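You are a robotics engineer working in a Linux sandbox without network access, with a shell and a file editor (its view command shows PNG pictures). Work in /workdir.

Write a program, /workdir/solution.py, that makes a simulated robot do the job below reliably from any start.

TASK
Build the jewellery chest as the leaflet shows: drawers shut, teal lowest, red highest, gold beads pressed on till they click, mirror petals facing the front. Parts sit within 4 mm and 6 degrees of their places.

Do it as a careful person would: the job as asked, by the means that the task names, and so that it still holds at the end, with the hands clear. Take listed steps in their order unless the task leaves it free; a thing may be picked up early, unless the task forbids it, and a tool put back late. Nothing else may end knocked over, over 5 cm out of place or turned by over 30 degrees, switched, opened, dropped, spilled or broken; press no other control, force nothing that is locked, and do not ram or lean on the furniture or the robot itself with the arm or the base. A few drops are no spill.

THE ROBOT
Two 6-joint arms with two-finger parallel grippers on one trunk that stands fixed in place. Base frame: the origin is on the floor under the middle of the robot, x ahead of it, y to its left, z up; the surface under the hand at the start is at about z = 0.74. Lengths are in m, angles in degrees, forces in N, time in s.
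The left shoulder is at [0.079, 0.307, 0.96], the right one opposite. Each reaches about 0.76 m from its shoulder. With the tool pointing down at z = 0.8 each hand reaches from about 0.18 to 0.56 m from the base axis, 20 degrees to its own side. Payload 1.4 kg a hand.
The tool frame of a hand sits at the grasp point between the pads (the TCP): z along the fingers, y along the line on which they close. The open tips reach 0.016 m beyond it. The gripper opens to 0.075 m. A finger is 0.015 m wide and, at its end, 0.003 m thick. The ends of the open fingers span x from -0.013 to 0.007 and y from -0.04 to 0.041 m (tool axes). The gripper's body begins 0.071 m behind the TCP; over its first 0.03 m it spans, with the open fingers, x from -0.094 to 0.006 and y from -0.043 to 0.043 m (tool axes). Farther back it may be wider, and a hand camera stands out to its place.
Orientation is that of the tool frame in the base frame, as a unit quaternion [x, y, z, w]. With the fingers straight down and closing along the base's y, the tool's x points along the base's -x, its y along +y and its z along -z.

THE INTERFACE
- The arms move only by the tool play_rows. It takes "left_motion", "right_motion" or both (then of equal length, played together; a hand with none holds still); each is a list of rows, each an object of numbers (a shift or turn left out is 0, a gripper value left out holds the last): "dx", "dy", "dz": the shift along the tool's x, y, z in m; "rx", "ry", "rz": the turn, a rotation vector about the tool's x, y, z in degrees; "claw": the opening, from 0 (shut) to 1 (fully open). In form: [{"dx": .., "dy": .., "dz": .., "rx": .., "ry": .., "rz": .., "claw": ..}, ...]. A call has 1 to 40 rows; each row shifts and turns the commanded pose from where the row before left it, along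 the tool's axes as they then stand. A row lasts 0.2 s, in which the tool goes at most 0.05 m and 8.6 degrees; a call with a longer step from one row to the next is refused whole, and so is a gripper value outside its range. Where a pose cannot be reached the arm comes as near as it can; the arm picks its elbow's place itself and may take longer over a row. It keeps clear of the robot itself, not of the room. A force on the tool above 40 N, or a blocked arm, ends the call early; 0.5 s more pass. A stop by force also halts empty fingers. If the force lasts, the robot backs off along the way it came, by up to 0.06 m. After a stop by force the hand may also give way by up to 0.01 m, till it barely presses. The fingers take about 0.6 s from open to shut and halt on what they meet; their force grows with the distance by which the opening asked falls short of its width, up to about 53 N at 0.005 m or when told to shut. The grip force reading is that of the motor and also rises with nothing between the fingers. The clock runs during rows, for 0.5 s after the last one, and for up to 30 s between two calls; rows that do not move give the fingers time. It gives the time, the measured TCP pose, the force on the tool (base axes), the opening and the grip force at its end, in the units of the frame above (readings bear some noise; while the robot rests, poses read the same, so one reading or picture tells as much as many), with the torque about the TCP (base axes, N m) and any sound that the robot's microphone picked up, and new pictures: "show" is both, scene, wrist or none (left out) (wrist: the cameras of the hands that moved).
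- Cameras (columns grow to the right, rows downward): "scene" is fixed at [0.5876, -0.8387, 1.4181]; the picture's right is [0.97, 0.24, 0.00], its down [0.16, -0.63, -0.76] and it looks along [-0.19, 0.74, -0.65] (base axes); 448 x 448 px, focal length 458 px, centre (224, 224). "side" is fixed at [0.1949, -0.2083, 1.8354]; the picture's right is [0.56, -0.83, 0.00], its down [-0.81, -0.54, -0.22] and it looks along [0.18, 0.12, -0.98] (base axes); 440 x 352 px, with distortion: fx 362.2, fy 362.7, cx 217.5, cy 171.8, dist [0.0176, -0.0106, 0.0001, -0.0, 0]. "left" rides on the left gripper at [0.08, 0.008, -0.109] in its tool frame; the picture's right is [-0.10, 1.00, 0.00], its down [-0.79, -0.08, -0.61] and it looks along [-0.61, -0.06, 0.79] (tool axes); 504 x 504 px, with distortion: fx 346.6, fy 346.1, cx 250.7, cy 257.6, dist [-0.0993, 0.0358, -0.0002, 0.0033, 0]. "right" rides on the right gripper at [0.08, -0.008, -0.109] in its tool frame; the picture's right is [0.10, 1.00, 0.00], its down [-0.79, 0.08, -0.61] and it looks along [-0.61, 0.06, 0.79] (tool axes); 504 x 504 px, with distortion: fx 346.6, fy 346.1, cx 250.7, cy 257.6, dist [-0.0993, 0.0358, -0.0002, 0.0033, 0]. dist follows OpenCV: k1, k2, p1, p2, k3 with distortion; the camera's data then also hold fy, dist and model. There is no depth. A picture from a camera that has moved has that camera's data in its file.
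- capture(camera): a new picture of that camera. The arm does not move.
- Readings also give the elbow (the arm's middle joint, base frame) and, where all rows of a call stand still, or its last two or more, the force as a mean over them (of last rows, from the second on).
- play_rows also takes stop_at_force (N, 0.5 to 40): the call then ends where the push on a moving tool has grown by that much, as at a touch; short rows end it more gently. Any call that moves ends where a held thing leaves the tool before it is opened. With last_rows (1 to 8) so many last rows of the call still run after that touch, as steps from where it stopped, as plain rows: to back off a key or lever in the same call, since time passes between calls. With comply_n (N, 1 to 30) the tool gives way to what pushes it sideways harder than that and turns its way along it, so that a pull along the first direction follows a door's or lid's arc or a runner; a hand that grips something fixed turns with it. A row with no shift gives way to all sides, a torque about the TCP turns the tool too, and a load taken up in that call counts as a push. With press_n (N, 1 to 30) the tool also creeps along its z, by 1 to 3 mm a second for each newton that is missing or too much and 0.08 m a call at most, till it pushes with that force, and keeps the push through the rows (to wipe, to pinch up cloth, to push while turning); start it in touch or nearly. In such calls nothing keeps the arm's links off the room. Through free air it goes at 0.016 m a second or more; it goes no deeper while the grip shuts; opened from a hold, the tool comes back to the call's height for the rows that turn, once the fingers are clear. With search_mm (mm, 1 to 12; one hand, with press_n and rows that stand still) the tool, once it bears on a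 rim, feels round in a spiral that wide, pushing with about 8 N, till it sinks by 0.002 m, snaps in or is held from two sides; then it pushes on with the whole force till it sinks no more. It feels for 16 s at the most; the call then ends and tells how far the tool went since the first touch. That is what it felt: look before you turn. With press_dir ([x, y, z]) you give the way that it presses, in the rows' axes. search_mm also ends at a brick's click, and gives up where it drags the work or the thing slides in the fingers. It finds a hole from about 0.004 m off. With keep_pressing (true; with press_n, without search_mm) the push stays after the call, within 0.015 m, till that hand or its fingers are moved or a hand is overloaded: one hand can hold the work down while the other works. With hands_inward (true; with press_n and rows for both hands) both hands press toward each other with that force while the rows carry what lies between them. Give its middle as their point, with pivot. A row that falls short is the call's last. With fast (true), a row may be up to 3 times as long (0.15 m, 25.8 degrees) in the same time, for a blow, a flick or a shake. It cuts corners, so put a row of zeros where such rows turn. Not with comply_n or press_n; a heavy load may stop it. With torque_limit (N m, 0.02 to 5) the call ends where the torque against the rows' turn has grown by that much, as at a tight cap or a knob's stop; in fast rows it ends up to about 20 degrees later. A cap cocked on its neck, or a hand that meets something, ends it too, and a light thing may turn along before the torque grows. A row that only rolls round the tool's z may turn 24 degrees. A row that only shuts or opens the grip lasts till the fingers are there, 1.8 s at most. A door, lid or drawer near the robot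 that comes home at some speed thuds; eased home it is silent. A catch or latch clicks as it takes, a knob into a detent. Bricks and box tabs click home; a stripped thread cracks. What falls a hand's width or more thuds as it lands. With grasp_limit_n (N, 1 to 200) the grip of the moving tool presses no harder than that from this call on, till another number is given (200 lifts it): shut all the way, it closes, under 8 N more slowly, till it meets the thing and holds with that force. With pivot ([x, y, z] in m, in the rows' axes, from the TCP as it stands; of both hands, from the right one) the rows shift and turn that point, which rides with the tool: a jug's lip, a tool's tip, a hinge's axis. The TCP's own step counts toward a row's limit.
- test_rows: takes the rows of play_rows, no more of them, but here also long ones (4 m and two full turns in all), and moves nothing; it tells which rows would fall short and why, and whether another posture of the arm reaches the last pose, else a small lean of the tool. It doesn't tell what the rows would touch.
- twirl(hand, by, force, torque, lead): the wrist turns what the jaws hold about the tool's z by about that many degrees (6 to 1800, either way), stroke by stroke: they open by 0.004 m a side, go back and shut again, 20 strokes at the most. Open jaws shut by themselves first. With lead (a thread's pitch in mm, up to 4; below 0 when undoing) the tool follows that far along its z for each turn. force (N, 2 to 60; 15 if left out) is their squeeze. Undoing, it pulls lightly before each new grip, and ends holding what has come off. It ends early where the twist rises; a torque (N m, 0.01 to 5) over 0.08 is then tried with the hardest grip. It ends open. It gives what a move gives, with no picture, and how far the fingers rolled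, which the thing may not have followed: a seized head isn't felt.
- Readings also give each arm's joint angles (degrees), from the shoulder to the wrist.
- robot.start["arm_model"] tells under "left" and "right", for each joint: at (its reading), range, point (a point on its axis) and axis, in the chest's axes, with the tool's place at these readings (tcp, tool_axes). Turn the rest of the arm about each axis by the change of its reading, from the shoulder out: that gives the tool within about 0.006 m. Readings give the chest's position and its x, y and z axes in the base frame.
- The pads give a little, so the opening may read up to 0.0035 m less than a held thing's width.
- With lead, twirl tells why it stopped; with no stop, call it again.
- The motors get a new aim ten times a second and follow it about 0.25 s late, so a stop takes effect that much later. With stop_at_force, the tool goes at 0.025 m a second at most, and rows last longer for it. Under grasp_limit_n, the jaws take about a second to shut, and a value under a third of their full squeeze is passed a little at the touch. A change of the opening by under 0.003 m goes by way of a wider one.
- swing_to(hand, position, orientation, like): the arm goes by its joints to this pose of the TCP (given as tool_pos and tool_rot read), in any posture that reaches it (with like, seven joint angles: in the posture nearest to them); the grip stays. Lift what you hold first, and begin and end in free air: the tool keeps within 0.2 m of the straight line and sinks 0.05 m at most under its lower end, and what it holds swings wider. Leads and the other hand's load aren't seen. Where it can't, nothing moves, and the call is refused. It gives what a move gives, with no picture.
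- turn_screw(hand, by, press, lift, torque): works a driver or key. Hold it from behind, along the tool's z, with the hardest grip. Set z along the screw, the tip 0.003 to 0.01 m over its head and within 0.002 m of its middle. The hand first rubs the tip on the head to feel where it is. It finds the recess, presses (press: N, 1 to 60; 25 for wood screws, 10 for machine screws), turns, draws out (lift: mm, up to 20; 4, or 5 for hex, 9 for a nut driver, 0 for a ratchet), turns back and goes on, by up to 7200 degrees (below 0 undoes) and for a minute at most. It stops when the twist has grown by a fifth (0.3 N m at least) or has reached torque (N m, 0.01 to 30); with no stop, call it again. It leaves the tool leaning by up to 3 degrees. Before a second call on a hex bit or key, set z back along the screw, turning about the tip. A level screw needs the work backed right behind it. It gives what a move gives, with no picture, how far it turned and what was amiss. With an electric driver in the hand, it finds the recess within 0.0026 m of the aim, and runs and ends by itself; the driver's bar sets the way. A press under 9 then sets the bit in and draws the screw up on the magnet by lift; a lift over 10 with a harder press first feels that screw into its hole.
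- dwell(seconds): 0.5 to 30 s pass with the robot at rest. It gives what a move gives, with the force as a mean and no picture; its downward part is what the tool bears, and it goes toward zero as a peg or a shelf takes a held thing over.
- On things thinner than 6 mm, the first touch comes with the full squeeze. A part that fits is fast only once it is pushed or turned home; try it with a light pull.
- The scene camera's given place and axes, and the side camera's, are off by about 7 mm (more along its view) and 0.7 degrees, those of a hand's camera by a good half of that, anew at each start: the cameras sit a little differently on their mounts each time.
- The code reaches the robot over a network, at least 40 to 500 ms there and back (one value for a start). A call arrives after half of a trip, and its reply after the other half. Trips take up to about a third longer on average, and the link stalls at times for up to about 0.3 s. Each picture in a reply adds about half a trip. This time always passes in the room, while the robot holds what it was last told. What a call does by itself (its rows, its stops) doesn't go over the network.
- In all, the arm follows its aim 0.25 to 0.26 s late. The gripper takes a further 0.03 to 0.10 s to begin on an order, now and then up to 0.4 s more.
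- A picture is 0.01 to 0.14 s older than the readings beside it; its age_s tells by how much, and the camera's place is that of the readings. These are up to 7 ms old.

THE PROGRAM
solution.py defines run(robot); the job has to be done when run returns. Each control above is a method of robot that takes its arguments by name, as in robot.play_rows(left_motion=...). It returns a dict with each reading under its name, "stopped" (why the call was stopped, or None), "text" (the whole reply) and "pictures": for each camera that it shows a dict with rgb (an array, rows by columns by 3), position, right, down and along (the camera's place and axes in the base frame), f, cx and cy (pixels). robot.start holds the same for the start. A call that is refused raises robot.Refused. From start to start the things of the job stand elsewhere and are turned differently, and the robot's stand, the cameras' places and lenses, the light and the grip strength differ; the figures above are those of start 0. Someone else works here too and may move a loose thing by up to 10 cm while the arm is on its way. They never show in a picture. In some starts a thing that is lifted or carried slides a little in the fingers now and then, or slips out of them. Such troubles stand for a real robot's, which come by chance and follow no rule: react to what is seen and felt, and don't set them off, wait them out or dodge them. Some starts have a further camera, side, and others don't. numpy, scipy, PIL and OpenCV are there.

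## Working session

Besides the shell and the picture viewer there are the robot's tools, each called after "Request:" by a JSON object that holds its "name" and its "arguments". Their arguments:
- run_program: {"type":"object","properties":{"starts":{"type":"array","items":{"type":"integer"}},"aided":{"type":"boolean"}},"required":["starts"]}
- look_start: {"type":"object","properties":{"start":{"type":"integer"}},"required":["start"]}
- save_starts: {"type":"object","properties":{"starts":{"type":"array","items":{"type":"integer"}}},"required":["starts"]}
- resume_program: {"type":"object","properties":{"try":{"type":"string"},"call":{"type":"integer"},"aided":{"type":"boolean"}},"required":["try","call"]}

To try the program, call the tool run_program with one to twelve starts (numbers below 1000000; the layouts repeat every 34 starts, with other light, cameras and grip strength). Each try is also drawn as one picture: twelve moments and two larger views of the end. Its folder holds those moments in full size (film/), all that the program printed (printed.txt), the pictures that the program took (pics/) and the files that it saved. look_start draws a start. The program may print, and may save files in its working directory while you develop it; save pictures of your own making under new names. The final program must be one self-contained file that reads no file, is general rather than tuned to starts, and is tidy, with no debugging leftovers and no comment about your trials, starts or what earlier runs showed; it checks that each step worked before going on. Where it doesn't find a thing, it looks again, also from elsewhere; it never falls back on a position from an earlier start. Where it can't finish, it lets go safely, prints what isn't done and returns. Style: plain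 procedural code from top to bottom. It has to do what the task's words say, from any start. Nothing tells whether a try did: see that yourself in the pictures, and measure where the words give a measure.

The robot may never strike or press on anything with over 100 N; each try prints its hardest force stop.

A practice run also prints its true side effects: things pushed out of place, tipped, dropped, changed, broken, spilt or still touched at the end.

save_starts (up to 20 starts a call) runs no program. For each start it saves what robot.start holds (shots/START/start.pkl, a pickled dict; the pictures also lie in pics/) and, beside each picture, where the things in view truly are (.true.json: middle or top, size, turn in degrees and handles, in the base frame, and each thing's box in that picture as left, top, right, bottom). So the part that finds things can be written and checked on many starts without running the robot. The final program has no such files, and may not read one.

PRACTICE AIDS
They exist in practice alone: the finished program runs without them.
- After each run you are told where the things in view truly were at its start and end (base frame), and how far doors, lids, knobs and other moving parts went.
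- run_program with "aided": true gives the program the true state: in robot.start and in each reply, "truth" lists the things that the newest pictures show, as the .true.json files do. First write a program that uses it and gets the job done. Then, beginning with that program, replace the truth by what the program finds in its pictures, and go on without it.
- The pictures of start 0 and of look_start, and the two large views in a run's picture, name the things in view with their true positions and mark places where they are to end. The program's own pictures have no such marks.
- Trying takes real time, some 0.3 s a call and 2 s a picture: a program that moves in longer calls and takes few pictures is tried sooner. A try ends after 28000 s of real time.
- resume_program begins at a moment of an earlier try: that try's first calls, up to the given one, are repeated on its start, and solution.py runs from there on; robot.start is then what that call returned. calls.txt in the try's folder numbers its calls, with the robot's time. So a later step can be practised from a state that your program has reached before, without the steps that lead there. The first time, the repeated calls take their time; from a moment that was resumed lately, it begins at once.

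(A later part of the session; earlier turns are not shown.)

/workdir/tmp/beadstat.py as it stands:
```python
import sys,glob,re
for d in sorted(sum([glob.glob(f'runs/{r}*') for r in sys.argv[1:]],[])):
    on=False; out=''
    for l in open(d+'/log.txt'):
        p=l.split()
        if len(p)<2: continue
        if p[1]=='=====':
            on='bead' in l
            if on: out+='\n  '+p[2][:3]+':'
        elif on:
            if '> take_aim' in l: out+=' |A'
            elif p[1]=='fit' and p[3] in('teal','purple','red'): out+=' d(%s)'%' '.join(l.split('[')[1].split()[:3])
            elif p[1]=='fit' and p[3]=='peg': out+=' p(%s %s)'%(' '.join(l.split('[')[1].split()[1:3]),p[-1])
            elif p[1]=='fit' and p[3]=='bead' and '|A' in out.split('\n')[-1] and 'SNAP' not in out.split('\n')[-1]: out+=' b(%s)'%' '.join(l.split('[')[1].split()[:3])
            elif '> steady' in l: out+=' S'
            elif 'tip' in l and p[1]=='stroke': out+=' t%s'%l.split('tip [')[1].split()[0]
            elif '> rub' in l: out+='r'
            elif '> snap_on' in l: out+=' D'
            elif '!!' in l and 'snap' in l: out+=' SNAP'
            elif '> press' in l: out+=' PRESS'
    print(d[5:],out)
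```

```bash
cd /workdir && W=150 ./lg 042_start234 "===== second bead" 125 | grep -v 'look#\|claw'
```

```text
1109 ===== second bead
1109 plan second bead 1.1s [('right', -3, 0, 12, 0.4, 0.0, -0.9, 17)] 
1109 > pick second bead
 1131 fit 73 bead [-0.8 0.9 0.1 0 0 0] 0.98
1137 > put second bead T[-49 0 74.5 -127.3 0 127.3]
 1150 > take_aim second bead T[-49 0 74.5 -127.3 0 127.3]
  1150 fit 74 purple [0.5 0.7 0.3 0.1 0 0.1] 0.74
  1150 fit 74 peg [-0.1 0.6 0.4 0 0 0] 0.69
  1158 fit 75 purple [1.6 -0.2 0.1 0 -0.2 -0.2] 0.86
  1158 fit 74 bead [-0.3 0.2 1.4 0 0 0] 0.75
  1158 fit 75 bead [-2.9 -0.2 -0.5 0 0 0] 0.85
 1158 > steady left T[-57.5 0 76.9 0 112.7 0]
  1171 shove 25.00
  1172   push [-2 -1.2 -7.7 0.1 0.3 0] lead [0.7 0.7 -5 0.5 0.2 0.2] F [1.4, -0.9, 0.5]
  1172   push [-0.9 -1.4 -13 -0.1 0.1 -0.2] lead [0.3 1.4 -7.5 0.7 0.3 0.4] F [0.0, 0.5, 0.4]
  1173   push [0.9 -2.8 -13.3 -0.9 -0.4 0] lead [-1.2 3.5 -12.6 1.5 0.7 0.3] F [-1.0, 0.1, 0.2]
  1174   push [0.1 -5.1 -14.6 -1.4 -0.3 -0.4] lead [-0.9 7 -15 2.3 0.8 0.7] F [-2.3, 1.8, 2.4]
  1175   push [1.1 -4.2 -14.4 -1.5 -0.4 -0.2] lead [-2.1 8.2 -20.1 3 1 0.6] F [1.3, 0.4, 4.5]
  1176   push [0.9 -4.1 -14.7 -1.6 -0.5 -0.1] lead [-2.6 9.9 -23 3.7 1.3 0.6] F [1.0, -0.6, 4.2]
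  1177   push [0.7 -3.7 -15.3 -1.4 -0.3 -0.1] lead [-2.9 11.3 -26.2 4.1 1.2 0.6] F [1.1, -0.3, 5.6]
  1178   push [-0.1 -4 -15.4 -1.1 -0.3 -0.2] lead [-2.5 13.2 -27.7 4.4 1.3 0.7] F [-3.2, 2.6, 4.0]
 1178 fit 76 peg [0 0.4 -0.1 0 0 0] 0.72
 1178 > peck second bead T[-49 0 74.5 -127.3 0 127.3] 2
  1183 stroke r from [-5 -0.1 0.1] tip [7.6 0.1 0] F [-2.0, 0.0, 1.3]
  1183 pecked [-1.9 0.1 0 -0.3 -0.3 -0.1]
 1183 > snap_on second bead [1 0 0]
  1183 shove 6.00
  1184   push [1.6 -0.5 -0.4 -0.2 0.2 0.3] lead [6.7 2.8 1.2 0.5 -0.5 0] F [-5.0, -2.2, 2.0]
  1185   push [2.1 -0.8 -0.6 -0.8 0.3 0.6] lead [11.3 3.1 1.5 1.1 -0.8 -0.4] F [-8.1, -1.8, 7.2]
  1186   push [2.4 -0.6 -0.8 -0.9 0.3 0.5] lead [10.9 1.1 -1.5 0.7 -0.1 -0.5] F [-11.9, -1.1, 7.5]
 1186 < snap_on False 
 1193 > take_aim second bead T[-49 0 74.5 -127.3 0 127.3]
  1193 fit 77 purple [-1.8 -1.1 0.3 0 0 -0.1] 0.83
  1193 fit 77 peg [0 -1.2 0.6 0 0 0] 0.69
  1202 fit 78 purple [-0.1 -0.2 1.2 0.3 0.2 -0.7] 0.66
  1202 fit 77 bead [0.2 0 -1.1 0 0 0] 0.66
  1202 fit 78 bead [0 0 0 0 0 0] 0.00
 1207 > steady left T[-57.7 0 78.1 0 112.7 0]
  1216 shove 25.00
  1217   push [-1.5 -1.5 -6.2 0.4 0.5 0.4] lead [-0.5 1.1 -6.1 0.1 0.2 -0.1] F [-0.3, 0.1, -0.3]
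  1218   push [-0.9 -0.7 -11.5 0.3 0.2 0.4] lead [-0.6 1 -7.1 0.1 0.2 -0.3] F [0.1, 0.1, 0.4]
  1219   push [-0.6 -1.7 -13.8 -0.7 -0.1 -0.1] lead [-0.7 2.3 -10.1 0.9 0.4 0] F [-0.1, 0.1, 1.5]
  1220   push [-1.4 -2.2 -14 -0.7 -0.1 -0.4] lead [0.3 3.5 -12.2 1.2 0.5 0.3] F [-0.7, 0.1, 0.7]
  1221   push [-0.2 -1.3 -14.7 -0.7 -0.1 -0.4] lead [-0.5 3.6 -15.3 1.4 0.5 0.5] F [-0.4, 1.2, 2.1]
  1222   push [-0.9 -2.4 -15.1 -1.1 -0.3 -0.5] lead [0.1 5.2 -19.1 2.1 0.7 0.8] F [-3.6, 1.6, 2.7]
  1223   push [-0.8 -2.1 -15 -1.4 -0.3 -0.8] lead [0.2 6 -23.2 2.9 0.8 1.2] F [0.5, 1.4, 3.5]
  1224   push [0.1 -1.5 -15.4 -1.4 -0.3 -0.5] lead [-0.6 6.4 -26.2 3.5 0.9 1.3] F [-1.3, 0.7, 4.8]
  1225   push [-0.3 -1.8 -15.7 -1.2 -0.3 -0.5] lead [-0.4 7.4 -27.3 3.8 1 1.4] F [-1.6, 0.7, 4.0]
 1225 fit 79 peg [0 0.3 -0.1 0 0 0] 0.69
 1225 > peck second bead T[-49 0 74.5 -127.3 0 127.3] 3
  1238 stroke r from [-5.7 -0.4 0.9] tip [9.1 0.6 -0.7] F [-1.3, -0.8, 0.8]
  1238 pecked [-0.4 0.6 -0.7 0.1 -0.1 0.1]
 1238 > snap_on second bead [1 0 0]
  1238 shove 6.00
  1238 !! None ['heard: snap']
  1238   push [2 -0.4 -0.6 -0.3 0.1 0.3] lead [6.3 2.7 1.4 0.6 -0.5 0] F [-3.3, -0.9, 3.0]
1246 > seat second bead T[-49 0 74.5 -127.3 0 127.3]
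 1254 fit 80 plinth [0.8 -0.5 0.2 0 0.1 -0.1] 0.82
 1254 fit 80 bead [0.6 0 0 0 0 0] 0.68
 1254 inspect -0.30 [0.3 0 0 0 0 0]
1254 ===== third bead
1254 plan third bead 1.5s [('right', -1, 0, 12, -0.1, 0.0, -1.0, 17)] 
1254 > pick third bead
 1268 fit 81 bead [-0.6 0.1 0.1 0 0 0] 0.82
1275 > put third bead T[-49 0 110.5 -11.8 -89.4 11.8]
 1294 > take_aim third bead T[-49 0 110.5 -11.8 -89.4 11.8]
  1294 fit 82 red [0.5 -1.3 0.9 -0.1 0 -0.3] 0.62
  1294 fit 82 peg [0.2 0.1 -0.6 0 0 0] 0.88
  1300 fit 83 red [1.7 -0.1 0.7 0.2 0.1 0.4] 0.76
  1300 fit 82 bead [0 0 -0.1 0 0 0] 0.79
  1300 fit 83 bead [-3.1 -0.5 -0.9 0 0 0] 0.60
 1300 > steady left T[-57.6 0.3 111 -11.2 96.9 -12.8]
  1311 shove 25.00
  1312   push [-1.7 -1.7 -5 -0.1 0.1 0.1] lead [-0.1 1.3 -7.4 0.7 0.5 0.1] F [3.7, -0.8, -0.9]
  1313   push [-1.7 -0.4 -10.8 0.2 0.5 0.2] lead [0.4 0.7 -6.8 0.4 0.1 0] F [0.2, -0.1, 0.3]
  1314   push [-0.5 -0.6 -13.2 0.1 0.4 0.2] lead [-0.2 1.1 -10.2 0.5 0 -0.1] F [-3.4, 1.6, 2.1]
  1315   push [0 -1 -13.5 -0.3 0.2 0] lead [-0.6 1.8 -12.3 0.8 0 0] F [-2.7, 2.0, 1.7]
  1316   push [-0.7 -2.5 -13.4 -0.7 0 -0.3] lead [0 3.7 -16.3 1.4 0.2 0.3] F [1.8, -0.3, 1.7]
  1317   push [-1.5 -3.5 -13.7 -1.1 0 -0.7] lead [0.9 5.8 -19.4 2.1 0.1 0.8] F [-1.4, 1.3, 0.6]
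  1318   push [-1.6 -3.5 -14.2 -1.4 0 -0.8] lead [1.4 7.3 -22.7 2.8 0.1 1.2] F [4.6, -0.4, 4.5]
  1319   push [-0.6 -2.2 -15.1 -1.4 -0.1 -0.6] lead [0.9 7.6 -25.9 3.4 0.3 1.3] F [-1.0, 0.6, 4.3]
  1320   push [-0.1 -1.7 -15.3 -1.3 0 -0.5] lead [0.5 8 -27.6 3.8 0.2 1.4] F [-1.4, 1.2, 4.2]
 1320 fit 84 peg [0.1 -0.9 0 0 0 0] 0.88
 1320 > peck third bead T[-49 0 110.5 -11.8 -89.4 11.8] 2
  1328 !! None ['heard: snap']
  1328 stroke r from [-6.4 0.6 0.4] tip [7.6 -0.6 -0.5] F [-1.4, 0.3, 1.0]
  1328 pecked [-1.9 -0.6 -0.5 -0.2 0.3 0.3]
 1328 > snap_on third bead [1 0 0]
1336 > seat third bead T[-49 0 110.5 -11.8 -89.4 11.8]
 1348 fit 85 plinth [0.6 0 -0.1 0.1 0.2 0.3] 0.71
 1348 fit 85 bead [2.2 0.1 0.2 0 0 0] 0.95
 1348 inspect 1.52 [-1.5 0.1 0.2 0 0 0]
 1348 > press third bead
  1374 > steady right T[-72.9 0 112.4 0 95 0]
   1385 shove 25.00
   1386   push [0.1 -0.9 -6 -0.5 -0.1 0.1] lead [-1.1 1 -5.1 -0.1 0.4 -0.3] F [2.2, -0.1, 0.8]
   1386   push [0.5 -0.4 -10.8 -0.4 -0.2 0.1] lead [-1.6 0.7 -6.4 0.1 0.6 -0.4] F [-0.4, -0.3, 0.8]
   1387   push [0.3 -1.5 -15.2 -0.3 -0.2 -0.2] lead [-1.7 2 -6.8 0.1 0.6 -0.1] F [3.0, 1.0, 2.4]
   1388   push [0.3 -0.7 -16.4 -0.3 -0.2 0] lead [-1.9 1.8 -10.1 0.2 0.7 -0.2] F [0.2, -0.5, 5.4]
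   1389   push [0.1 -0.6 -16.7 -0.4 -0.5 0.1] lead [-2 1.9 -14.5 0.4 1 -0.3] F [0.8, 0.7, 7.5]
   1390   push [-0.2 -1.4 -17 -0.3 -0.8 -0.1] lead [-1.9 2.9 -18.1 0.5 1.6 -0.2] F [1.5, 0.9, 6.6]
   1391   push [-0.2 -0.5 -16.9 -0.3 -0.8 -0.1] lead [-2 2.5 -22 0.7 1.9 -0.2] F [1.9, 0.1, 8.9]
   1392   push [0.2 -1.8 -17.5 -0.2 -0.8 -0.2] lead [-2.5 3.8 -24.9 0.7 2.2 0] F [0.6, 0.2, 10.4]
```

Request:
{"name": "run_program", "arguments": {"starts": [243,249,251,252,256,257,266,270]}}

```text
start 243: the program ran to its end; ended at 1194 s after 542 calls; force stops 0; side effects: none; picture: runs/043_start243/film.png
truly, at the start (base frame, m): chest side panel middle [0.53, 0.031, 0.816], turned 0.0 degrees; chest side panel middle [0.53, 0.089, 0.816], turned 0.0 degrees; chest back panel middle [0.53, 0.151, 0.816], turned 0.0 degrees; marble chest top middle [0.516, 0.289, 0.759], turned 94.0 degrees; teal chest drawer middle [0.403, -0.265, 0.765], turned -90.0 degrees; purple chest drawer middle [0.533, -0.265, 0.765], turned -90.0 degrees; red chest drawer middle [0.533, -0.395, 0.765], turned -90.0 degrees; tall crest petal middle [0.391, 0.034, 0.791], turned 0.0 degrees; short crest petal middle [0.39, 0.092, 0.779], turned 0.0 degrees; short crest petal middle [0.39, 0.15, 0.779], turned 0.0 degrees; gold drawer bead middle [0.395, -0.365, 0.755], turned -90.0 degrees; gold drawer bead middle [0.395, -0.415, 0.755], turned -90.0 degrees; gold drawer bead middle [0.395, -0.465, 0.755], turned -90.0 degrees; grey project board middle [0.455, -0.1, 0.753], turned -90.0 degrees; marble chest plinth middle [0.503, -0.1, 0.759], turned -90.0 degrees
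truly, at the end (base frame, m): chest side panel middle [0.505, -0.06, 0.82], turned 0.0 degrees; chest side panel middle [0.505, -0.14, 0.82], turned -180.0 degrees; chest back panel middle [0.54, -0.1, 0.82], turned 90.0 degrees; marble chest top middle [0.506, -0.1, 0.889], turned -90.0 degrees; teal chest drawer middle [0.494, -0.099, 0.787], turned -90.0 degrees; purple chest drawer middle [0.494, -0.1, 0.823], turned -90.0 degrees; red chest drawer middle [0.493, -0.1, 0.859], turned -90.0 degrees; tall crest petal middle [0.522, -0.1, 0.929], turned -91.0 degrees; short crest petal middle [0.522, -0.136, 0.917], turned -90.0 degrees; short crest petal middle [0.522, -0.063, 0.917], turned -90.0 degrees; gold drawer bead middle [0.454, -0.1, 0.823], turned 90.0 degrees; gold drawer bead middle [0.453, -0.1, 0.859], turned 90.0 degrees; gold drawer bead middle [0.454, -0.099, 0.787], turned 90.0 degrees
The chest is built.

start 249: the program ran to its end; ended at 1385 s after 669 calls; force stops 0; side effects: none; picture: runs/043_start249/film.png
truly, at the start (base frame, m): chest side panel middle [0.53, -0.019, 0.816], turned 0.0 degrees; chest side panel middle [0.53, 0.039, 0.816], turned 0.0 degrees; chest back panel middle [0.53, 0.101, 0.816], turned 0.0 degrees; marble chest top middle [0.457, 0.212, 0.759], turned -32.0 degrees; teal chest drawer middle [0.403, -0.315, 0.765], turned -90.0 degrees; purple chest drawer middle [0.533, -0.315, 0.765], turned -90.0 degrees; red chest drawer middle [0.533, -0.445, 0.765], turned -90.0 degrees; tall crest petal middle [0.391, -0.016, 0.791], turned 0.0 degrees; short crest petal middle [0.39, 0.042, 0.779], turned 0.0 degrees; short crest petal middle [0.39, 0.1, 0.779], turned 0.0 degrees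; gold drawer bead middle [0.395, -0.415, 0.755], turned -90.0 degrees; gold drawer bead middle [0.395, -0.465, 0.755], turned -90.0 degrees; gold drawer bead middle [0.395, -0.515, 0.755], turned -90.0 degrees; grey project board middle [0.455, -0.15, 0.753], turned -90.0 degrees; marble chest plinth middle [0.503, -0.15, 0.759], turned -90.0 degrees
truly, at the end (base frame, m): chest side panel middle [0.505, -0.11, 0.82], turned 0.0 degrees; chest side panel middle [0.505, -0.19, 0.82], turned -180.0 degrees; chest back panel middle [0.54, -0.15, 0.82], turned -90.0 degrees; marble chest top middle [0.507, -0.15, 0.889], turned -90.0 degrees; teal chest drawer middle [0.494, -0.15, 0.787], turned -90.0 degrees; purple chest drawer middle [0.495, -0.15, 0.823], turned -90.0 degrees; red chest drawer middle [0.495, -0.149, 0.859], turned -90.0 degrees; tall crest petal middle [0.522, -0.151, 0.929], turned -91.0 degrees; short crest petal middle [0.523, -0.186, 0.917], turned -91.0 degrees; short crest petal middle [0.522, -0.113, 0.917], turned -89.0 degrees; gold drawer bead middle [0.454, -0.15, 0.787], turned 90.0 degrees; gold drawer bead middle [0.454, -0.149, 0.859], turned 90.0 degrees; gold drawer bead middle [0.454, -0.15, 0.823], turned 90.0 degrees
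The chest is built.

start 251: the program ran to its end; ended at 1191 s after 523 calls; force stops 0; side effects: none; picture: runs/043_start251/film.png
truly, at the start (base frame, m): chest side panel middle [0.53, 0.081, 0.816], turned 0.0 degrees; chest side panel middle [0.53, 0.139, 0.816], turned 0.0 degrees; chest back panel middle [0.53, 0.201, 0.816], turned 0.0 degrees; marble chest top middle [0.478, 0.347, 0.759], turned -25.0 degrees; teal chest drawer middle [0.403, -0.215, 0.765], turned -90.0 degrees; purple chest drawer middle [0.533, -0.215, 0.765], turned -90.0 degrees; red chest drawer middle [0.533, -0.345, 0.765], turned -90.0 degrees; tall crest petal middle [0.391, 0.084, 0.791], turned 0.0 degrees; short crest petal middle [0.39, 0.142, 0.779], turned 0.0 degrees; short crest petal middle [0.39, 0.2, 0.779], turned 0.0 degrees; gold drawer bead middle [0.415, -0.296, 0.755], turned 150.0 degrees; gold drawer bead middle [0.395, -0.365, 0.755], turned -90.0 degrees; gold drawer bead middle [0.395, -0.415, 0.755], turned -90.0 degrees; grey project board middle [0.455, -0.05, 0.753], turned -90.0 degrees; marble chest plinth middle [0.503, -0.05, 0.759], turned -90.0 degrees
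truly, at the end (base frame, m): chest side panel middle [0.504, -0.009, 0.82], turned 0.0 degrees; chest side panel middle [0.504, -0.089, 0.82], turned -180.0 degrees; chest back panel middle [0.539, -0.05, 0.82], turned 90.0 degrees; marble chest top middle [0.505, -0.049, 0.889], turned -90.0 degrees; teal chest drawer middle [0.493, -0.05, 0.787], turned -90.0 degrees; purple chest drawer middle [0.493, -0.05, 0.823], turned -90.0 degrees; red chest drawer middle [0.493, -0.05, 0.859], turned -90.0 degrees; tall crest petal middle [0.521, -0.05, 0.929], turned -91.0 degrees; short crest petal middle [0.521, -0.086, 0.917], turned -90.0 degrees; short crest petal middle [0.521, -0.013, 0.917], turned -90.0 degrees; gold drawer bead middle [0.453, -0.05, 0.787], turned -90.0 degrees; gold drawer bead middle [0.452, -0.05, 0.859], turned -90.0 degrees; gold drawer bead middle [0.453, -0.05, 0.823], turned 90.0 degrees
The chest is built.

start 252: the program ran to its end; ended at 1242 s after 567 calls; force stops 0; side effects: none; picture: runs/043_start252/film.png
truly, at the start (base frame, m): chest side panel middle [0.53, 0.081, 0.816], turned 0.0 degrees; chest side panel middle [0.53, 0.139, 0.816], turned 0.0 degrees; chest back panel middle [0.53, 0.201, 0.816], turned 0.0 degrees; marble chest top middle [0.514, 0.291, 0.759], turned -90.0 degrees; teal chest drawer middle [0.403, -0.215, 0.765], turned -90.0 degrees; purple chest drawer middle [0.533, -0.215, 0.765], turned -90.0 degrees; red chest drawer middle [0.533, -0.345, 0.765], turned -90.0 degrees; tall crest petal middle [0.391, 0.084, 0.791], turned 0.0 degrees; short crest petal middle [0.39, 0.142, 0.779], turned 0.0 degrees; short crest petal middle [0.39, 0.2, 0.779], turned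 0.0 degrees; gold drawer bead middle [0.395, -0.315, 0.755], turned -90.0 degrees; gold drawer bead middle [0.381, -0.371, 0.755], turned -135.0 degrees; gold drawer bead middle [0.395, -0.415, 0.755], turned -90.0 degrees; grey project board middle [0.455, -0.05, 0.753], turned -90.0 degrees; marble chest plinth middle [0.503, -0.05, 0.759], turned -90.0 degrees
truly, at the end (base frame, m): chest side panel middle [0.506, -0.011, 0.82], turned 0.0 degrees; chest side panel middle [0.506, -0.091, 0.82], turned -180.0 degrees; chest back panel middle [0.541, -0.051, 0.82], turned 90.0 degrees; marble chest top middle [0.507, -0.051, 0.889], turned -90.0 degrees; teal chest drawer middle [0.495, -0.051, 0.787], turned -90.0 degrees; purple chest drawer middle [0.495, -0.051, 0.823], turned -90.0 degrees; red chest drawer middle [0.495, -0.052, 0.859], turned -90.0 degrees; tall crest petal middle [0.523, -0.052, 0.929], turned -90.0 degrees; short crest petal middle [0.523, -0.087, 0.917], turned -89.0 degrees; short crest petal middle [0.523, -0.014, 0.917], turned -89.0 degrees; gold drawer bead middle [0.455, -0.051, 0.787], turned 90.0 degrees; gold drawer bead middle [0.455, -0.051, 0.823], turned 90.0 degrees; gold drawer bead middle [0.455, -0.052, 0.859], turned 90.0 degrees
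The chest is built.

start 256: the program ran to its end; ended at 1512 s after 641 calls; force stops 0; side effects: none; picture: runs/043_start256/film.png
truly, at the start (base frame, m): chest side panel middle [0.53, 0.132, 0.816], turned 0.0 degrees; chest side panel middle [0.53, 0.19, 0.816], turned 0.0 degrees; chest back panel middle [0.53, 0.251, 0.816], turned 0.0 degrees; marble chest top middle [0.521, 0.436, 0.758], turned -164.0 degrees; teal chest drawer middle [0.403, -0.165, 0.765], turned -90.0 degrees; purple chest drawer middle [0.533, -0.165, 0.765], turned -90.0 degrees; red chest drawer middle [0.533, -0.295, 0.765], turned -90.0 degrees; tall crest petal middle [0.391, 0.134, 0.791], turned 0.0 degrees; short crest petal middle [0.39, 0.192, 0.779], turned 0.0 degrees; short crest petal middle [0.39, 0.25, 0.779], turned 0.0 degrees; gold drawer bead middle [0.382, -0.271, 0.755], turned -57.0 degrees; gold drawer bead middle [0.395, -0.315, 0.755], turned -90.0 degrees; gold drawer bead middle [0.395, -0.365, 0.755], turned -90.0 degrees; grey project board middle [0.455, 0.0, 0.753], turned -90.0 degrees; marble chest plinth middle [0.503, 0.0, 0.759], turned -90.0 degrees; chest leaflet middle [0.733, -0.054, 0.873], turned -90.0 degrees
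truly, at the end (base frame, m): chest side panel middle [0.506, 0.039, 0.82], turned 0.0 degrees; chest side panel middle [0.506, -0.041, 0.82], turned -180.0 degrees; chest back panel middle [0.542, -0.001, 0.82], turned -90.0 degrees; marble chest top middle [0.507, -0.001, 0.889], turned -90.0 degrees; teal chest drawer middle [0.496, -0.002, 0.787], turned -90.0 degrees; purple chest drawer middle [0.495, -0.001, 0.823], turned -90.0 degrees; red chest drawer middle [0.495, -0.001, 0.859], turned -90.0 degrees; tall crest petal middle [0.523, -0.002, 0.929], turned -90.0 degrees; short crest petal middle [0.523, -0.038, 0.917], turned -90.0 degrees; short crest petal middle [0.523, 0.036, 0.917], turned -90.0 degrees; gold drawer bead middle [0.455, -0.002, 0.787], turned 90.0 degrees; gold drawer bead middle [0.455, -0.001, 0.823], turned -90.0 degrees; gold drawer bead middle [0.455, -0.001, 0.859], turned 90.0 degrees
The chest is built.

start 257: the program ran to its end; ended at 1710 s after 677 calls; force stops 0; side effects: none; picture: runs/043_start257/film.png
truly, at the start (base frame, m): chest side panel middle [0.48, -0.019, 0.816], turned 0.0 degrees; chest side panel middle [0.48, 0.039, 0.816], turned 0.0 degrees; chest back panel middle [0.48, 0.101, 0.816], turned 0.0 degrees; marble chest top middle [0.531, 0.2, 0.759], turned 179.0 degrees; teal chest drawer middle [0.353, -0.315, 0.765], turned -90.0 degrees; purple chest drawer middle [0.483, -0.315, 0.765], turned -90.0 degrees; red chest drawer middle [0.483, -0.445, 0.765], turned -90.0 degrees; tall crest petal middle [0.341, -0.016, 0.791], turned 0.0 degrees; short crest petal middle [0.34, 0.042, 0.779], turned 0.0 degrees; short crest petal middle [0.34, 0.1, 0.779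], turned 0.0 degrees; gold drawer bead middle [0.345, -0.415, 0.755], turned -90.0 degrees; gold drawer bead middle [0.345, -0.465, 0.755], turned -90.0 degrees; gold drawer bead middle [0.365, -0.522, 0.755], turned 151.0 degrees; marble chest plinth middle [0.453, -0.15, 0.759], turned -90.0 degrees; grey project board middle [0.405, -0.15, 0.753], turned -90.0 degrees
truly, at the end (base frame, m): chest side panel middle [0.456, -0.109, 0.82], turned 0.0 degrees; chest side panel middle [0.456, -0.19, 0.82], turned -180.0 degrees; chest back panel middle [0.491, -0.149, 0.82], turned 90.0 degrees; marble chest top middle [0.457, -0.149, 0.889], turned -90.0 degrees; teal chest drawer middle [0.445, -0.149, 0.787], turned -90.0 degrees; purple chest drawer middle [0.444, -0.149, 0.823], turned -90.0 degrees; red chest drawer middle [0.445, -0.149, 0.859], turned -90.0 degrees; tall crest petal middle [0.473, -0.15, 0.929], turned -90.0 degrees; short crest petal middle [0.473, -0.185, 0.917], turned -90.0 degrees; short crest petal middle [0.473, -0.113, 0.917], turned -90.0 degrees; gold drawer bead middle [0.404, -0.149, 0.823], turned 90.0 degrees; gold drawer bead middle [0.404, -0.149, 0.859], turned -90.0 degrees; gold drawer bead middle [0.405, -0.149, 0.787], turned 90.0 degrees; marble chest plinth middle [0.454, -0.15, 0.759], turned -90.0 degrees
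The chest is built.

start 266: the program ran to its end; ended at 1249 s after 616 calls; force stops 0; side effects: none; picture: runs/043_start266/film.png
truly, at the start (base frame, m): chest side panel middle [0.58, -0.018, 0.816], turned 0.0 degrees; chest side panel middle [0.58, 0.04, 0.816], turned 0.0 degrees; chest back panel middle [0.58, 0.101, 0.816], turned 0.0 degrees; marble chest top middle [0.482, 0.24, 0.759], turned 116.0 degrees; teal chest drawer middle [0.453, -0.315, 0.765], turned -90.0 degrees; purple chest drawer middle [0.583, -0.315, 0.765], turned -90.0 degrees; red chest drawer middle [0.583, -0.445, 0.765], turned -90.0 degrees; tall crest petal middle [0.441, -0.016, 0.791], turned 0.0 degrees; short crest petal middle [0.44, 0.042, 0.779], turned 0.0 degrees; short crest petal middle [0.44, 0.1, 0.779], turned 0.0 degrees; gold drawer bead middle [0.445, -0.415, 0.755], turned -90.0 degrees; gold drawer bead middle [0.445, -0.465, 0.755], turned -90.0 degrees; gold drawer bead middle [0.427, -0.507, 0.755], turned 103.0 degrees
truly, at the end (base frame, m): chest side panel middle [0.556, -0.109, 0.82], turned 0.0 degrees; chest side panel middle [0.556, -0.19, 0.82], turned -180.0 degrees; chest back panel middle [0.591, -0.15, 0.82], turned -90.0 degrees; marble chest top middle [0.558, -0.15, 0.889], turned -90.0 degrees; teal chest drawer middle [0.545, -0.149, 0.787], turned -90.0 degrees; purple chest drawer middle [0.545, -0.149, 0.823], turned -90.0 degrees; red chest drawer middle [0.545, -0.15, 0.859], turned -90.0 degrees; tall crest petal middle [0.574, -0.151, 0.929], turned -90.0 degrees; short crest petal middle [0.574, -0.186, 0.917], turned -90.0 degrees; short crest petal middle [0.574, -0.113, 0.917],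 turned -90.0 degrees; gold drawer bead middle [0.505, -0.149, 0.787], turned -89.0 degrees; gold drawer bead middle [0.505, -0.15, 0.859], turned 90.0 degrees; gold drawer bead middle [0.505, -0.149, 0.823], turned 90.0 degrees
The chest is built.

start 270: the program ran to its end; ended at 1367 s after 626 calls; force stops 0; side effects: none; picture: runs/043_start270/film.png
truly, at the start (base frame, m): chest side panel middle [0.48, 0.031, 0.816], turned 0.0 degrees; chest side panel middle [0.48, 0.089, 0.816], turned 0.0 degrees; chest back panel middle [0.48, 0.151, 0.816], turned 0.0 degrees; marble chest top middle [0.388, 0.324, 0.759], turned -34.0 degrees; teal chest drawer middle [0.353, -0.265, 0.765], turned -90.0 degrees; purple chest drawer middle [0.483, -0.265, 0.765], turned -90.0 degrees; red chest drawer middle [0.483, -0.395, 0.765], turned -90.0 degrees; tall crest petal middle [0.341, 0.034, 0.791], turned 0.0 degrees; short crest petal middle [0.34, 0.092, 0.779], turned 0.0 degrees; short crest petal middle [0.34, 0.15, 0.779], turned 0.0 degrees; gold drawer bead middle [0.333, -0.349, 0.755], turned -18.0 degrees; gold drawer bead middle [0.345, -0.415, 0.755], turned -90.0 degrees; gold drawer bead middle [0.345, -0.465, 0.755], turned -90.0 degrees; marble chest plinth middle [0.453, -0.1, 0.759], turned -90.0 degrees; grey project board middle [0.405, -0.1, 0.753], turned -90.0 degrees; chest leaflet middle [0.709, -0.116, 0.873], turned -84.0 degrees
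truly, at the end (base frame, m): chest side panel middle [0.456, -0.06, 0.82], turned 0.0 degrees; chest side panel middle [0.456, -0.14, 0.82], turned 180.0 degrees; chest back panel middle [0.491, -0.1, 0.82], turned 90.0 degrees; marble chest top middle [0.457, -0.099, 0.889], turned -90.0 degrees; teal chest drawer middle [0.445, -0.1, 0.787], turned -90.0 degrees; purple chest drawer middle [0.445, -0.1, 0.823], turned -90.0 degrees; red chest drawer middle [0.445, -0.1, 0.859], turned -90.0 degrees; tall crest petal middle [0.473, -0.1, 0.929], turned -90.0 degrees; short crest petal middle [0.473, -0.135, 0.917], turned -90.0 degrees; short crest petal middle [0.473, -0.063, 0.917], turned -90.0 degrees; gold drawer bead middle [0.405, -0.1, 0.859], turned 90.0 degrees; gold drawer bead middle [0.405, -0.1, 0.787], turned 90.0 degrees; gold drawer bead middle [0.405, -0.1, 0.823], turned 90.0 degrees
The chest is built.
```

```bash
cd /workdir && ./sm 043 | sed 's/ [a-z_]*:[0-9]*\((pres)\|(stea)\|(hand[0-9]*)\|(rub)\|(hand[0-9]* rub)\|(hand pres)\)\?\( \|$\)/ /g; s/ [a-z_]*:[0-9]*\((pres)\|(stea)\|(hand[0-9]*)\|(rub)\|(hand[0-9]* rub)\|(hand pres)\)\?\( \|$\)/ /g' && grep '!!' runs/043*/log.txt | grep -v snap | cut -c1-200; df -h /workdir | tail -1
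```

```text
## 043_start243
 top:81(hand) teal_draw:177(hand pres2) second_be:134(take2 stea2 pk2) tall_peta:60
## 043_start249
 first_sid:66(pk2 rub) teal_draw:154(hand pres) second_be:157(take2 stea3 pk2 !snap_on snap3 STOP2 pres) third_bea:186(take3 stea3 pk3 rub2 !snap_on2) 
## 043_start251
 top:89(hand) first_bea:58 second_be:84(stea rub) tall_peta:60
## 043_start252
 top:89(hand) first_bea:53 third_bea:131(take2 stea2 pk2 !snap_on) second_sh:154(!pick2 find2 hand2) 
## 043_start256
 back_pane:113(take2 pk3 rub2 !peck) top:207(!pick2 find2 hand3 !hand_over) first_bea:62 second_be:121(stea pk2 rub) third_bea:141(take2 stea2 pk2 !snap_on) 
## 043_start257
 top:167(hand3) first_bea:443(STOP !travel2 !put2 find6 set_4 THUD) first_sho:74(pk2 rub) second_sh:63(pk2 rub) 
## 043_start266
 top:112(hand2) first_bea:43 third_bea:168(take3 stea3 pk3 rub2 !snap_on !peck) 
## 043_start270
 first_sid:88(take2 pk3 rub2 !peck) second_si:155(hand take2 pk3 rub3 !peck) purple_dr:110(pres) third_bea:85(stea) 
runs/043_start249/log.txt: 950 !! None ['heard: pop']
runs/043_start249/log.txt:  954 !! None ['heard: pop']
runs/043_start257/log.txt: 889 !! stopped in row 14 (right hand): the held thing left the tool; the commanded pose is now the measured one ['stopped in row 14 (right hand): the held thing left the too
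runs/043_start257/log.txt: 1086 !! stopped in row 36 (right hand): the held thing left the tool; the commanded pose is now the measured one ['heard: thud', 'stopped in row 36 (right hand): the held th
/dev/vda        252G  4.2G   78G   6% /
```

```bash
cd /workdir && python tmp/beadstat.py 043 | grep -v 'A [^|]*$' ; python tmp/beadstat.py 043 | grep '|A.*|A' | cut -c1-420; W=150 ./lg 043_start249 "===== second bead" 150 | grep -v 'look#\|claw\|^ *[0-9]*   push \[[-0-9. ]* -[0-9][0-9]\.' | awk '/> peck/{on=1} on' | head -70
```

```text
043_start243 
043_start249 
043_start251 
043_start252 
043_start256 
043_start257 
043_start266 
043_start270 
  sec: |A d(-0.5 -0.3 0.4) p(0.8 0.3 0.65) d(1.6 -0.4 0.5) b(0.2 -0.3 -0.4) b(-5.4 -1.5 -1.1) S p(0.2 -0.3 0.70) t6.9 |A d(-0.3 -1.5 0.3) p(-0.5 0.7 0.63) d(-2.8 0.1 0.2) b(-0.3 0.4 0.5) b(5.3 1.4 1.7) S p(0.2 0.1 0.60) t9.4 D SNAP
  sec: |A d(-1 -0.5 0.3) p(0.2 0.2 0.81) d(0.8 0 0.1) b(-0.3 0.5 0.6) b(0 0 0) S p(0.3 -0.2 0.77) t6.4 D |A d(2 -1.2 0.2) p(0.3 0.6 0.79) d(1.4 -0.2 0.2) b(0.3 -0.5 -0.7) b(-2.2 -0.6 -0.3) S p(0.5 0.2 0.64) t7.5 D SNAP SNAP PRESS S SNAP
  thi: |A d(2.1 -0.3 -1.5) p(-0.1 2.1 0.77) d(1 -0.4 0.5) b(-0.3 -0.3 0.7) b(-1 -0.2 0.2) S p(0.6 -0.4 0.77) t3.1r D |A d(16.9 0.1 -0.7) p(0.4 -1.7 0.11) d(-20.6 0 0) d(3 -0.6 0.9) b(0.3 0.5 -1) b(7.3 0.4 2.3) S p(-0.9 2.9 0.25) t5.1r D |A d(-18.6 2.9 1.1) p(0.1 0.4 0.80) d(-2.2 0.8 -0.5) b(-0.1 0.2 0.2) b(0 0 0) S p(-0.2 -0.3 0.80) t9 D SNAP
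  thi: |A d(-0.3 -1.6 0.2) p(0.1 -0.4 0.90) d(0.5 0.7 -0.7) b(-0.1 -0.1 0.1) b(0 0 0) S p(-1.3 0.2 0.90) t5.7 D |A d(1.2 1.3 1.8) p(0.2 -0.6 0.90) d(1.4 -0.4 0.3) b(-0.1 0.7 0.1) b(-2 -0.2 -0.5) S p(-2.1 -0.2 0.90) t7.8 D SNAP
  thi: |A d(-0.5 -3.1 0.5) p(-0.1 -0.4 0.88) d(1.7 -0.1 0.6) b(0.1 0 -0.3) b(0 0 0) S p(-0.3 -0.1 0.90) t6.2 D |A d(1.7 0.6 1.1) p(0.2 -0.5 0.88) d(0.8 -1.5 0.6) b(0 -0.1 0) b(-1.6 -0.4 -0.3) S p(-0.7 0 0.90) t8.5 D SNAP
  thi: |A d(2.3 -1 0.9) p(-0.1 0.4 0.77) d(1 -0.5 0.3) b(-0.4 0.5 0.9) b(-1 -0.2 0) S p(-0.1 -0.3 0.77) t4.1r D |A d(23.6 0.1 -2.2) p(-0.7 -0.6 0.19) d(6.7 -0.6 0.7) d(2.2 0 0.1) d(1.5 0 0.2) b(0.2 -0.3 -0.7) S p(0.6 2 0.64) |A d(-23.4 0.5 0.6) p(0.2 -0.1 1.00) d(0.6 1.1 1) b(-0.2 -0.3 0.8) b(0.3 0 -0.2) S p(0.4 0 0.97) t3.5r t8.6 D SNAP
 909 > peck second bead T[-49 0 74.5 100.8 -41.8 -100.8] 2
  915 stroke r from [-6.5 -0.4 0.3] tip [6.4 -0.2 -1.4] F [-3.9, -0.5, 2.0]
  915 pecked [-3.1 -0.2 -1.4 -0.7 0.2 -0.1]
 915 > snap_on second bead [1 0 0]
  915 shove 6.00
  916   push [0.5 -0.6 -0.3 -0.7 0.1 -0.3] lead [6.2 0.8 -2.6 0.1 0.4 0.6] F [-7.8, 1.1, 2.2]
  917   push [1 -0.8 -0.8 -1 0.2 -0.2] lead [9.7 1.1 -2 0.7 0.3 0.6] F [-8.8, 1.1, 3.1]
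  918   push [1.5 -0.8 -1 -1 0.3 -0.4] lead [11.1 1.4 -1.4 1.1 0.1 0.9] F [-10.4, 0.2, 3.2]
 918 < snap_on False 
 924 > take_aim second bead T[-49 0 74.5 100.8 -41.8 -100.8]
  924 fit 64 purple [2 -1.2 0.2 0 0.1 0.5] 0.90
  924 fit 64 peg [-0.1 0.3 0.6 0 0 0] 0.79
  930 fit 65 purple [1.4 -0.2 0.2 0.1 0 -0.1] 0.76
  930 fit 64 bead [0.3 -0.5 -0.7 0 0 0] 0.58
  930 fit 65 bead [-2.2 -0.6 -0.3 0 0 0] 0.64
 930 > steady left T[-58.8 0.8 75.1 -31.5 98.7 -40.9]
  938 shove 25.00
  939   push [-2.2 -1.5 -4.5 0.2 0.2 -0.1] lead [0.3 0.9 -8.6 0.4 0.5 0.3] F [0.3, -0.5, 1.2]
  940   push [-0.7 0 -9.4 0.2 0.3 0.1] lead [-0.3 0 -8.3 0.3 0.3 0.2] F [-2.9, 0.8, 0.1]
  940   push [0.6 -2 -9.5 -0.4 -0.6 0] lead [-1.5 2.1 -13.2 0.7 1.1 0.3] F [0.8, 0.0, 2.0]
 944 fit 66 peg [-0.1 0.5 0.2 0 0 0] 0.64
 944 > peck second bead T[-49 0 74.5 100.8 -41.8 -100.8] 3
  949 stroke r from [-6.3 0.2 0.3] tip [7.5 -0.5 -1.5] F [-3.0, -0.7, 0.4]
  949 pecked [-2 -0.5 -1.4 0 0.5 -0.1]
 949 > snap_on second bead [1 0 0]
  949 shove 6.00
  950 !! None ['heard: snap']
  950   push [1.6 0 0.2 -0.1 -0.1 -0.2] lead [5.1 0.2 -3.1 -0.5 0.7 0.4] F [-6.8, 0.6, 0.9]
 950 !! None ['heard: pop']
 953 !! None ['heard: snap']
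  954 !! None ['heard: pop']
957 > seat second bead T[-49 0 74.5 100.8 -41.8 -100.8]
 965 fit 67 plinth [0.7 -0.8 0.1 0.2 0 0.1] 0.87
 965 fit 67 bead [0.8 0.3 0.5 0 0 0] 0.98
 965 inspect 1.52 [-1.5 0.3 0.5 0 0 0]
 965 > press second bead
  982 > steady left T[-73.2 0 80.4 0 110 0]
   991 shove 25.00
   992   push [-2.3 -1 -6.6 0.1 0.4 0.2] lead [0.7 0.5 -6.4 0.3 0.2 0.1] F [-4.7, 2.6, 1.0]
   995   push [2.3 -3.7 -15 -1.2 -1.2 -0.1] lead [-5 6.4 -19.7 2.2 2 0.1] F [-0.5, 0.6, 2.4]
  998 shove 11.57
  998   push [4.5 0 0.1 -0.1 0.1 0.2] lead [1.8 0 -2.9 -0.4 0.4 0.1] F [-2.4, -0.5, 0.8]
  999 !! None ['heard: snap']
  999   push [6 0.1 0.1 -0.3 0.1 0.2] lead [4.8 -0.1 -3 -0.1 0.4 0] F [-4.8, -0.3, 2.1]
 1013 fit 69 plinth [0.9 -0.7 0.1 0 -0.1 0] 0.85
 1013 fit 69 bead [1.3 0.3 0.9 0 0 0] 0.84
 1013 inspect -0.35 [0.3 0.3 0.9 0 0 0]
1013 ===== third bead
1013 plan third bead 1.2s [('right', 1, 0, 12, -0.3, 0.0, -1.0, 17)] 
1013 > pick third bead
 1026 fit 70 bead [-0.6 0.7 0 0 0 0] 0.84
1034 > put third bead T[-49 0 110.5 0 -90 0]
 1048 > take_aim third bead T[-49 0 110.5 0 -90 0]
  1048 fit 71 red [2.1 -0.3 -1.5 0 -0.1 -0.1] 0.82
  1048 fit 71 peg [-0.4 -0.1 2.1 0 0 0] 0.77
  1053 fit 72 red [1 -0.4 0.5 0 0 0.2] 0.89
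  1053 fit 71 bead [-0.3 -0.3 0.7 0 0 0] 0.81
  1053 fit 72 bead [-1 -0.2 0.2 0 0 0] 0.95
 1053 > steady left T[-59.6 0.5 110.8 0 105.1 0]
  1064 shove 25.00
  1064   push [-2.7 -1.1 -8.6 0.2 0.6 0.2] lead [1.5 0.4 -4.6 0.3 -0.1 0.1] F [-5.3, 2.8, -1.0]
  1065   push [-0.6 -2.5 -12 0 0.3 0.3] lead [0.3 2.3 -10 0.4 0 0] F [1.8, -1.1, 0.3]
  1066   push [0.1 -3.3 -13 -0.4 0 0.2] lead [-0.2 4.2 -12.4 0.8 0.2 -0.1] F [3.6, -2.5, 0.6]
 1070 fit 73 peg [0 0.6 -0.4 0 0 0] 0.77
 1070 > peck third bead T[-49 0 110.5 0 -90 0] 2
  1076 stroke r from [-6.2 -0.6 0.4] tip [3.1 -0.5 -1.8] F [-6.6, -0.2, 2.1]
  1076 > rub right [1 0 0] -3
  1079 pecked [-2.9 0.7 -2.7 -0.9 0.5 0.4]
 1079 > snap_on third bead [1 0 0]
  1079 shove 6.00
```

```bash
cd /workdir && W=150 ./lg 043_start257 "===== first bead" 190 | grep -v 'look#\|fit ' | head -80
```

```text
862 ===== first bead
862 plan first bead 1.2s [('right', 6, 0, 11, -0.6, 0.0, -0.8, 17)] 
862 > pick first bead
  877 claw right 0.00 -> 16.60
880 > put first bead T[-49 0 38.5 0 -90 0]
 889 !! stopped in row 14 (right hand): the held thing left the tool; the commanded pose is now the measured one ['stopped in row 14 (right hand): the
 889 travel FAILED right
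889 < put False 
889 > find first bead
 894 > study_bead right first bead
904 plan first bead 2.3s [('right', -6, 0, -11, 0.7, 0.0, 0.7, 17)] LAY
904 > pick first bead
  922 claw right 0.00 -> 17.00
924 > set_down first bead
  958 claw right 31.00 -> 30.90
961 > find first bead
 966 > study_bead right first bead
979 plan first bead 3.4s [('right', -12, 0, 1, 1.0, 0.0, -0.3, 17)] LAY
979 > pick first bead
  1003 claw right 0.00 -> 16.60
1005 > set_down first bead
  1028 claw right 30.60 -> 30.60
1030 > find first bead
 1035 > study_bead right first bead
```

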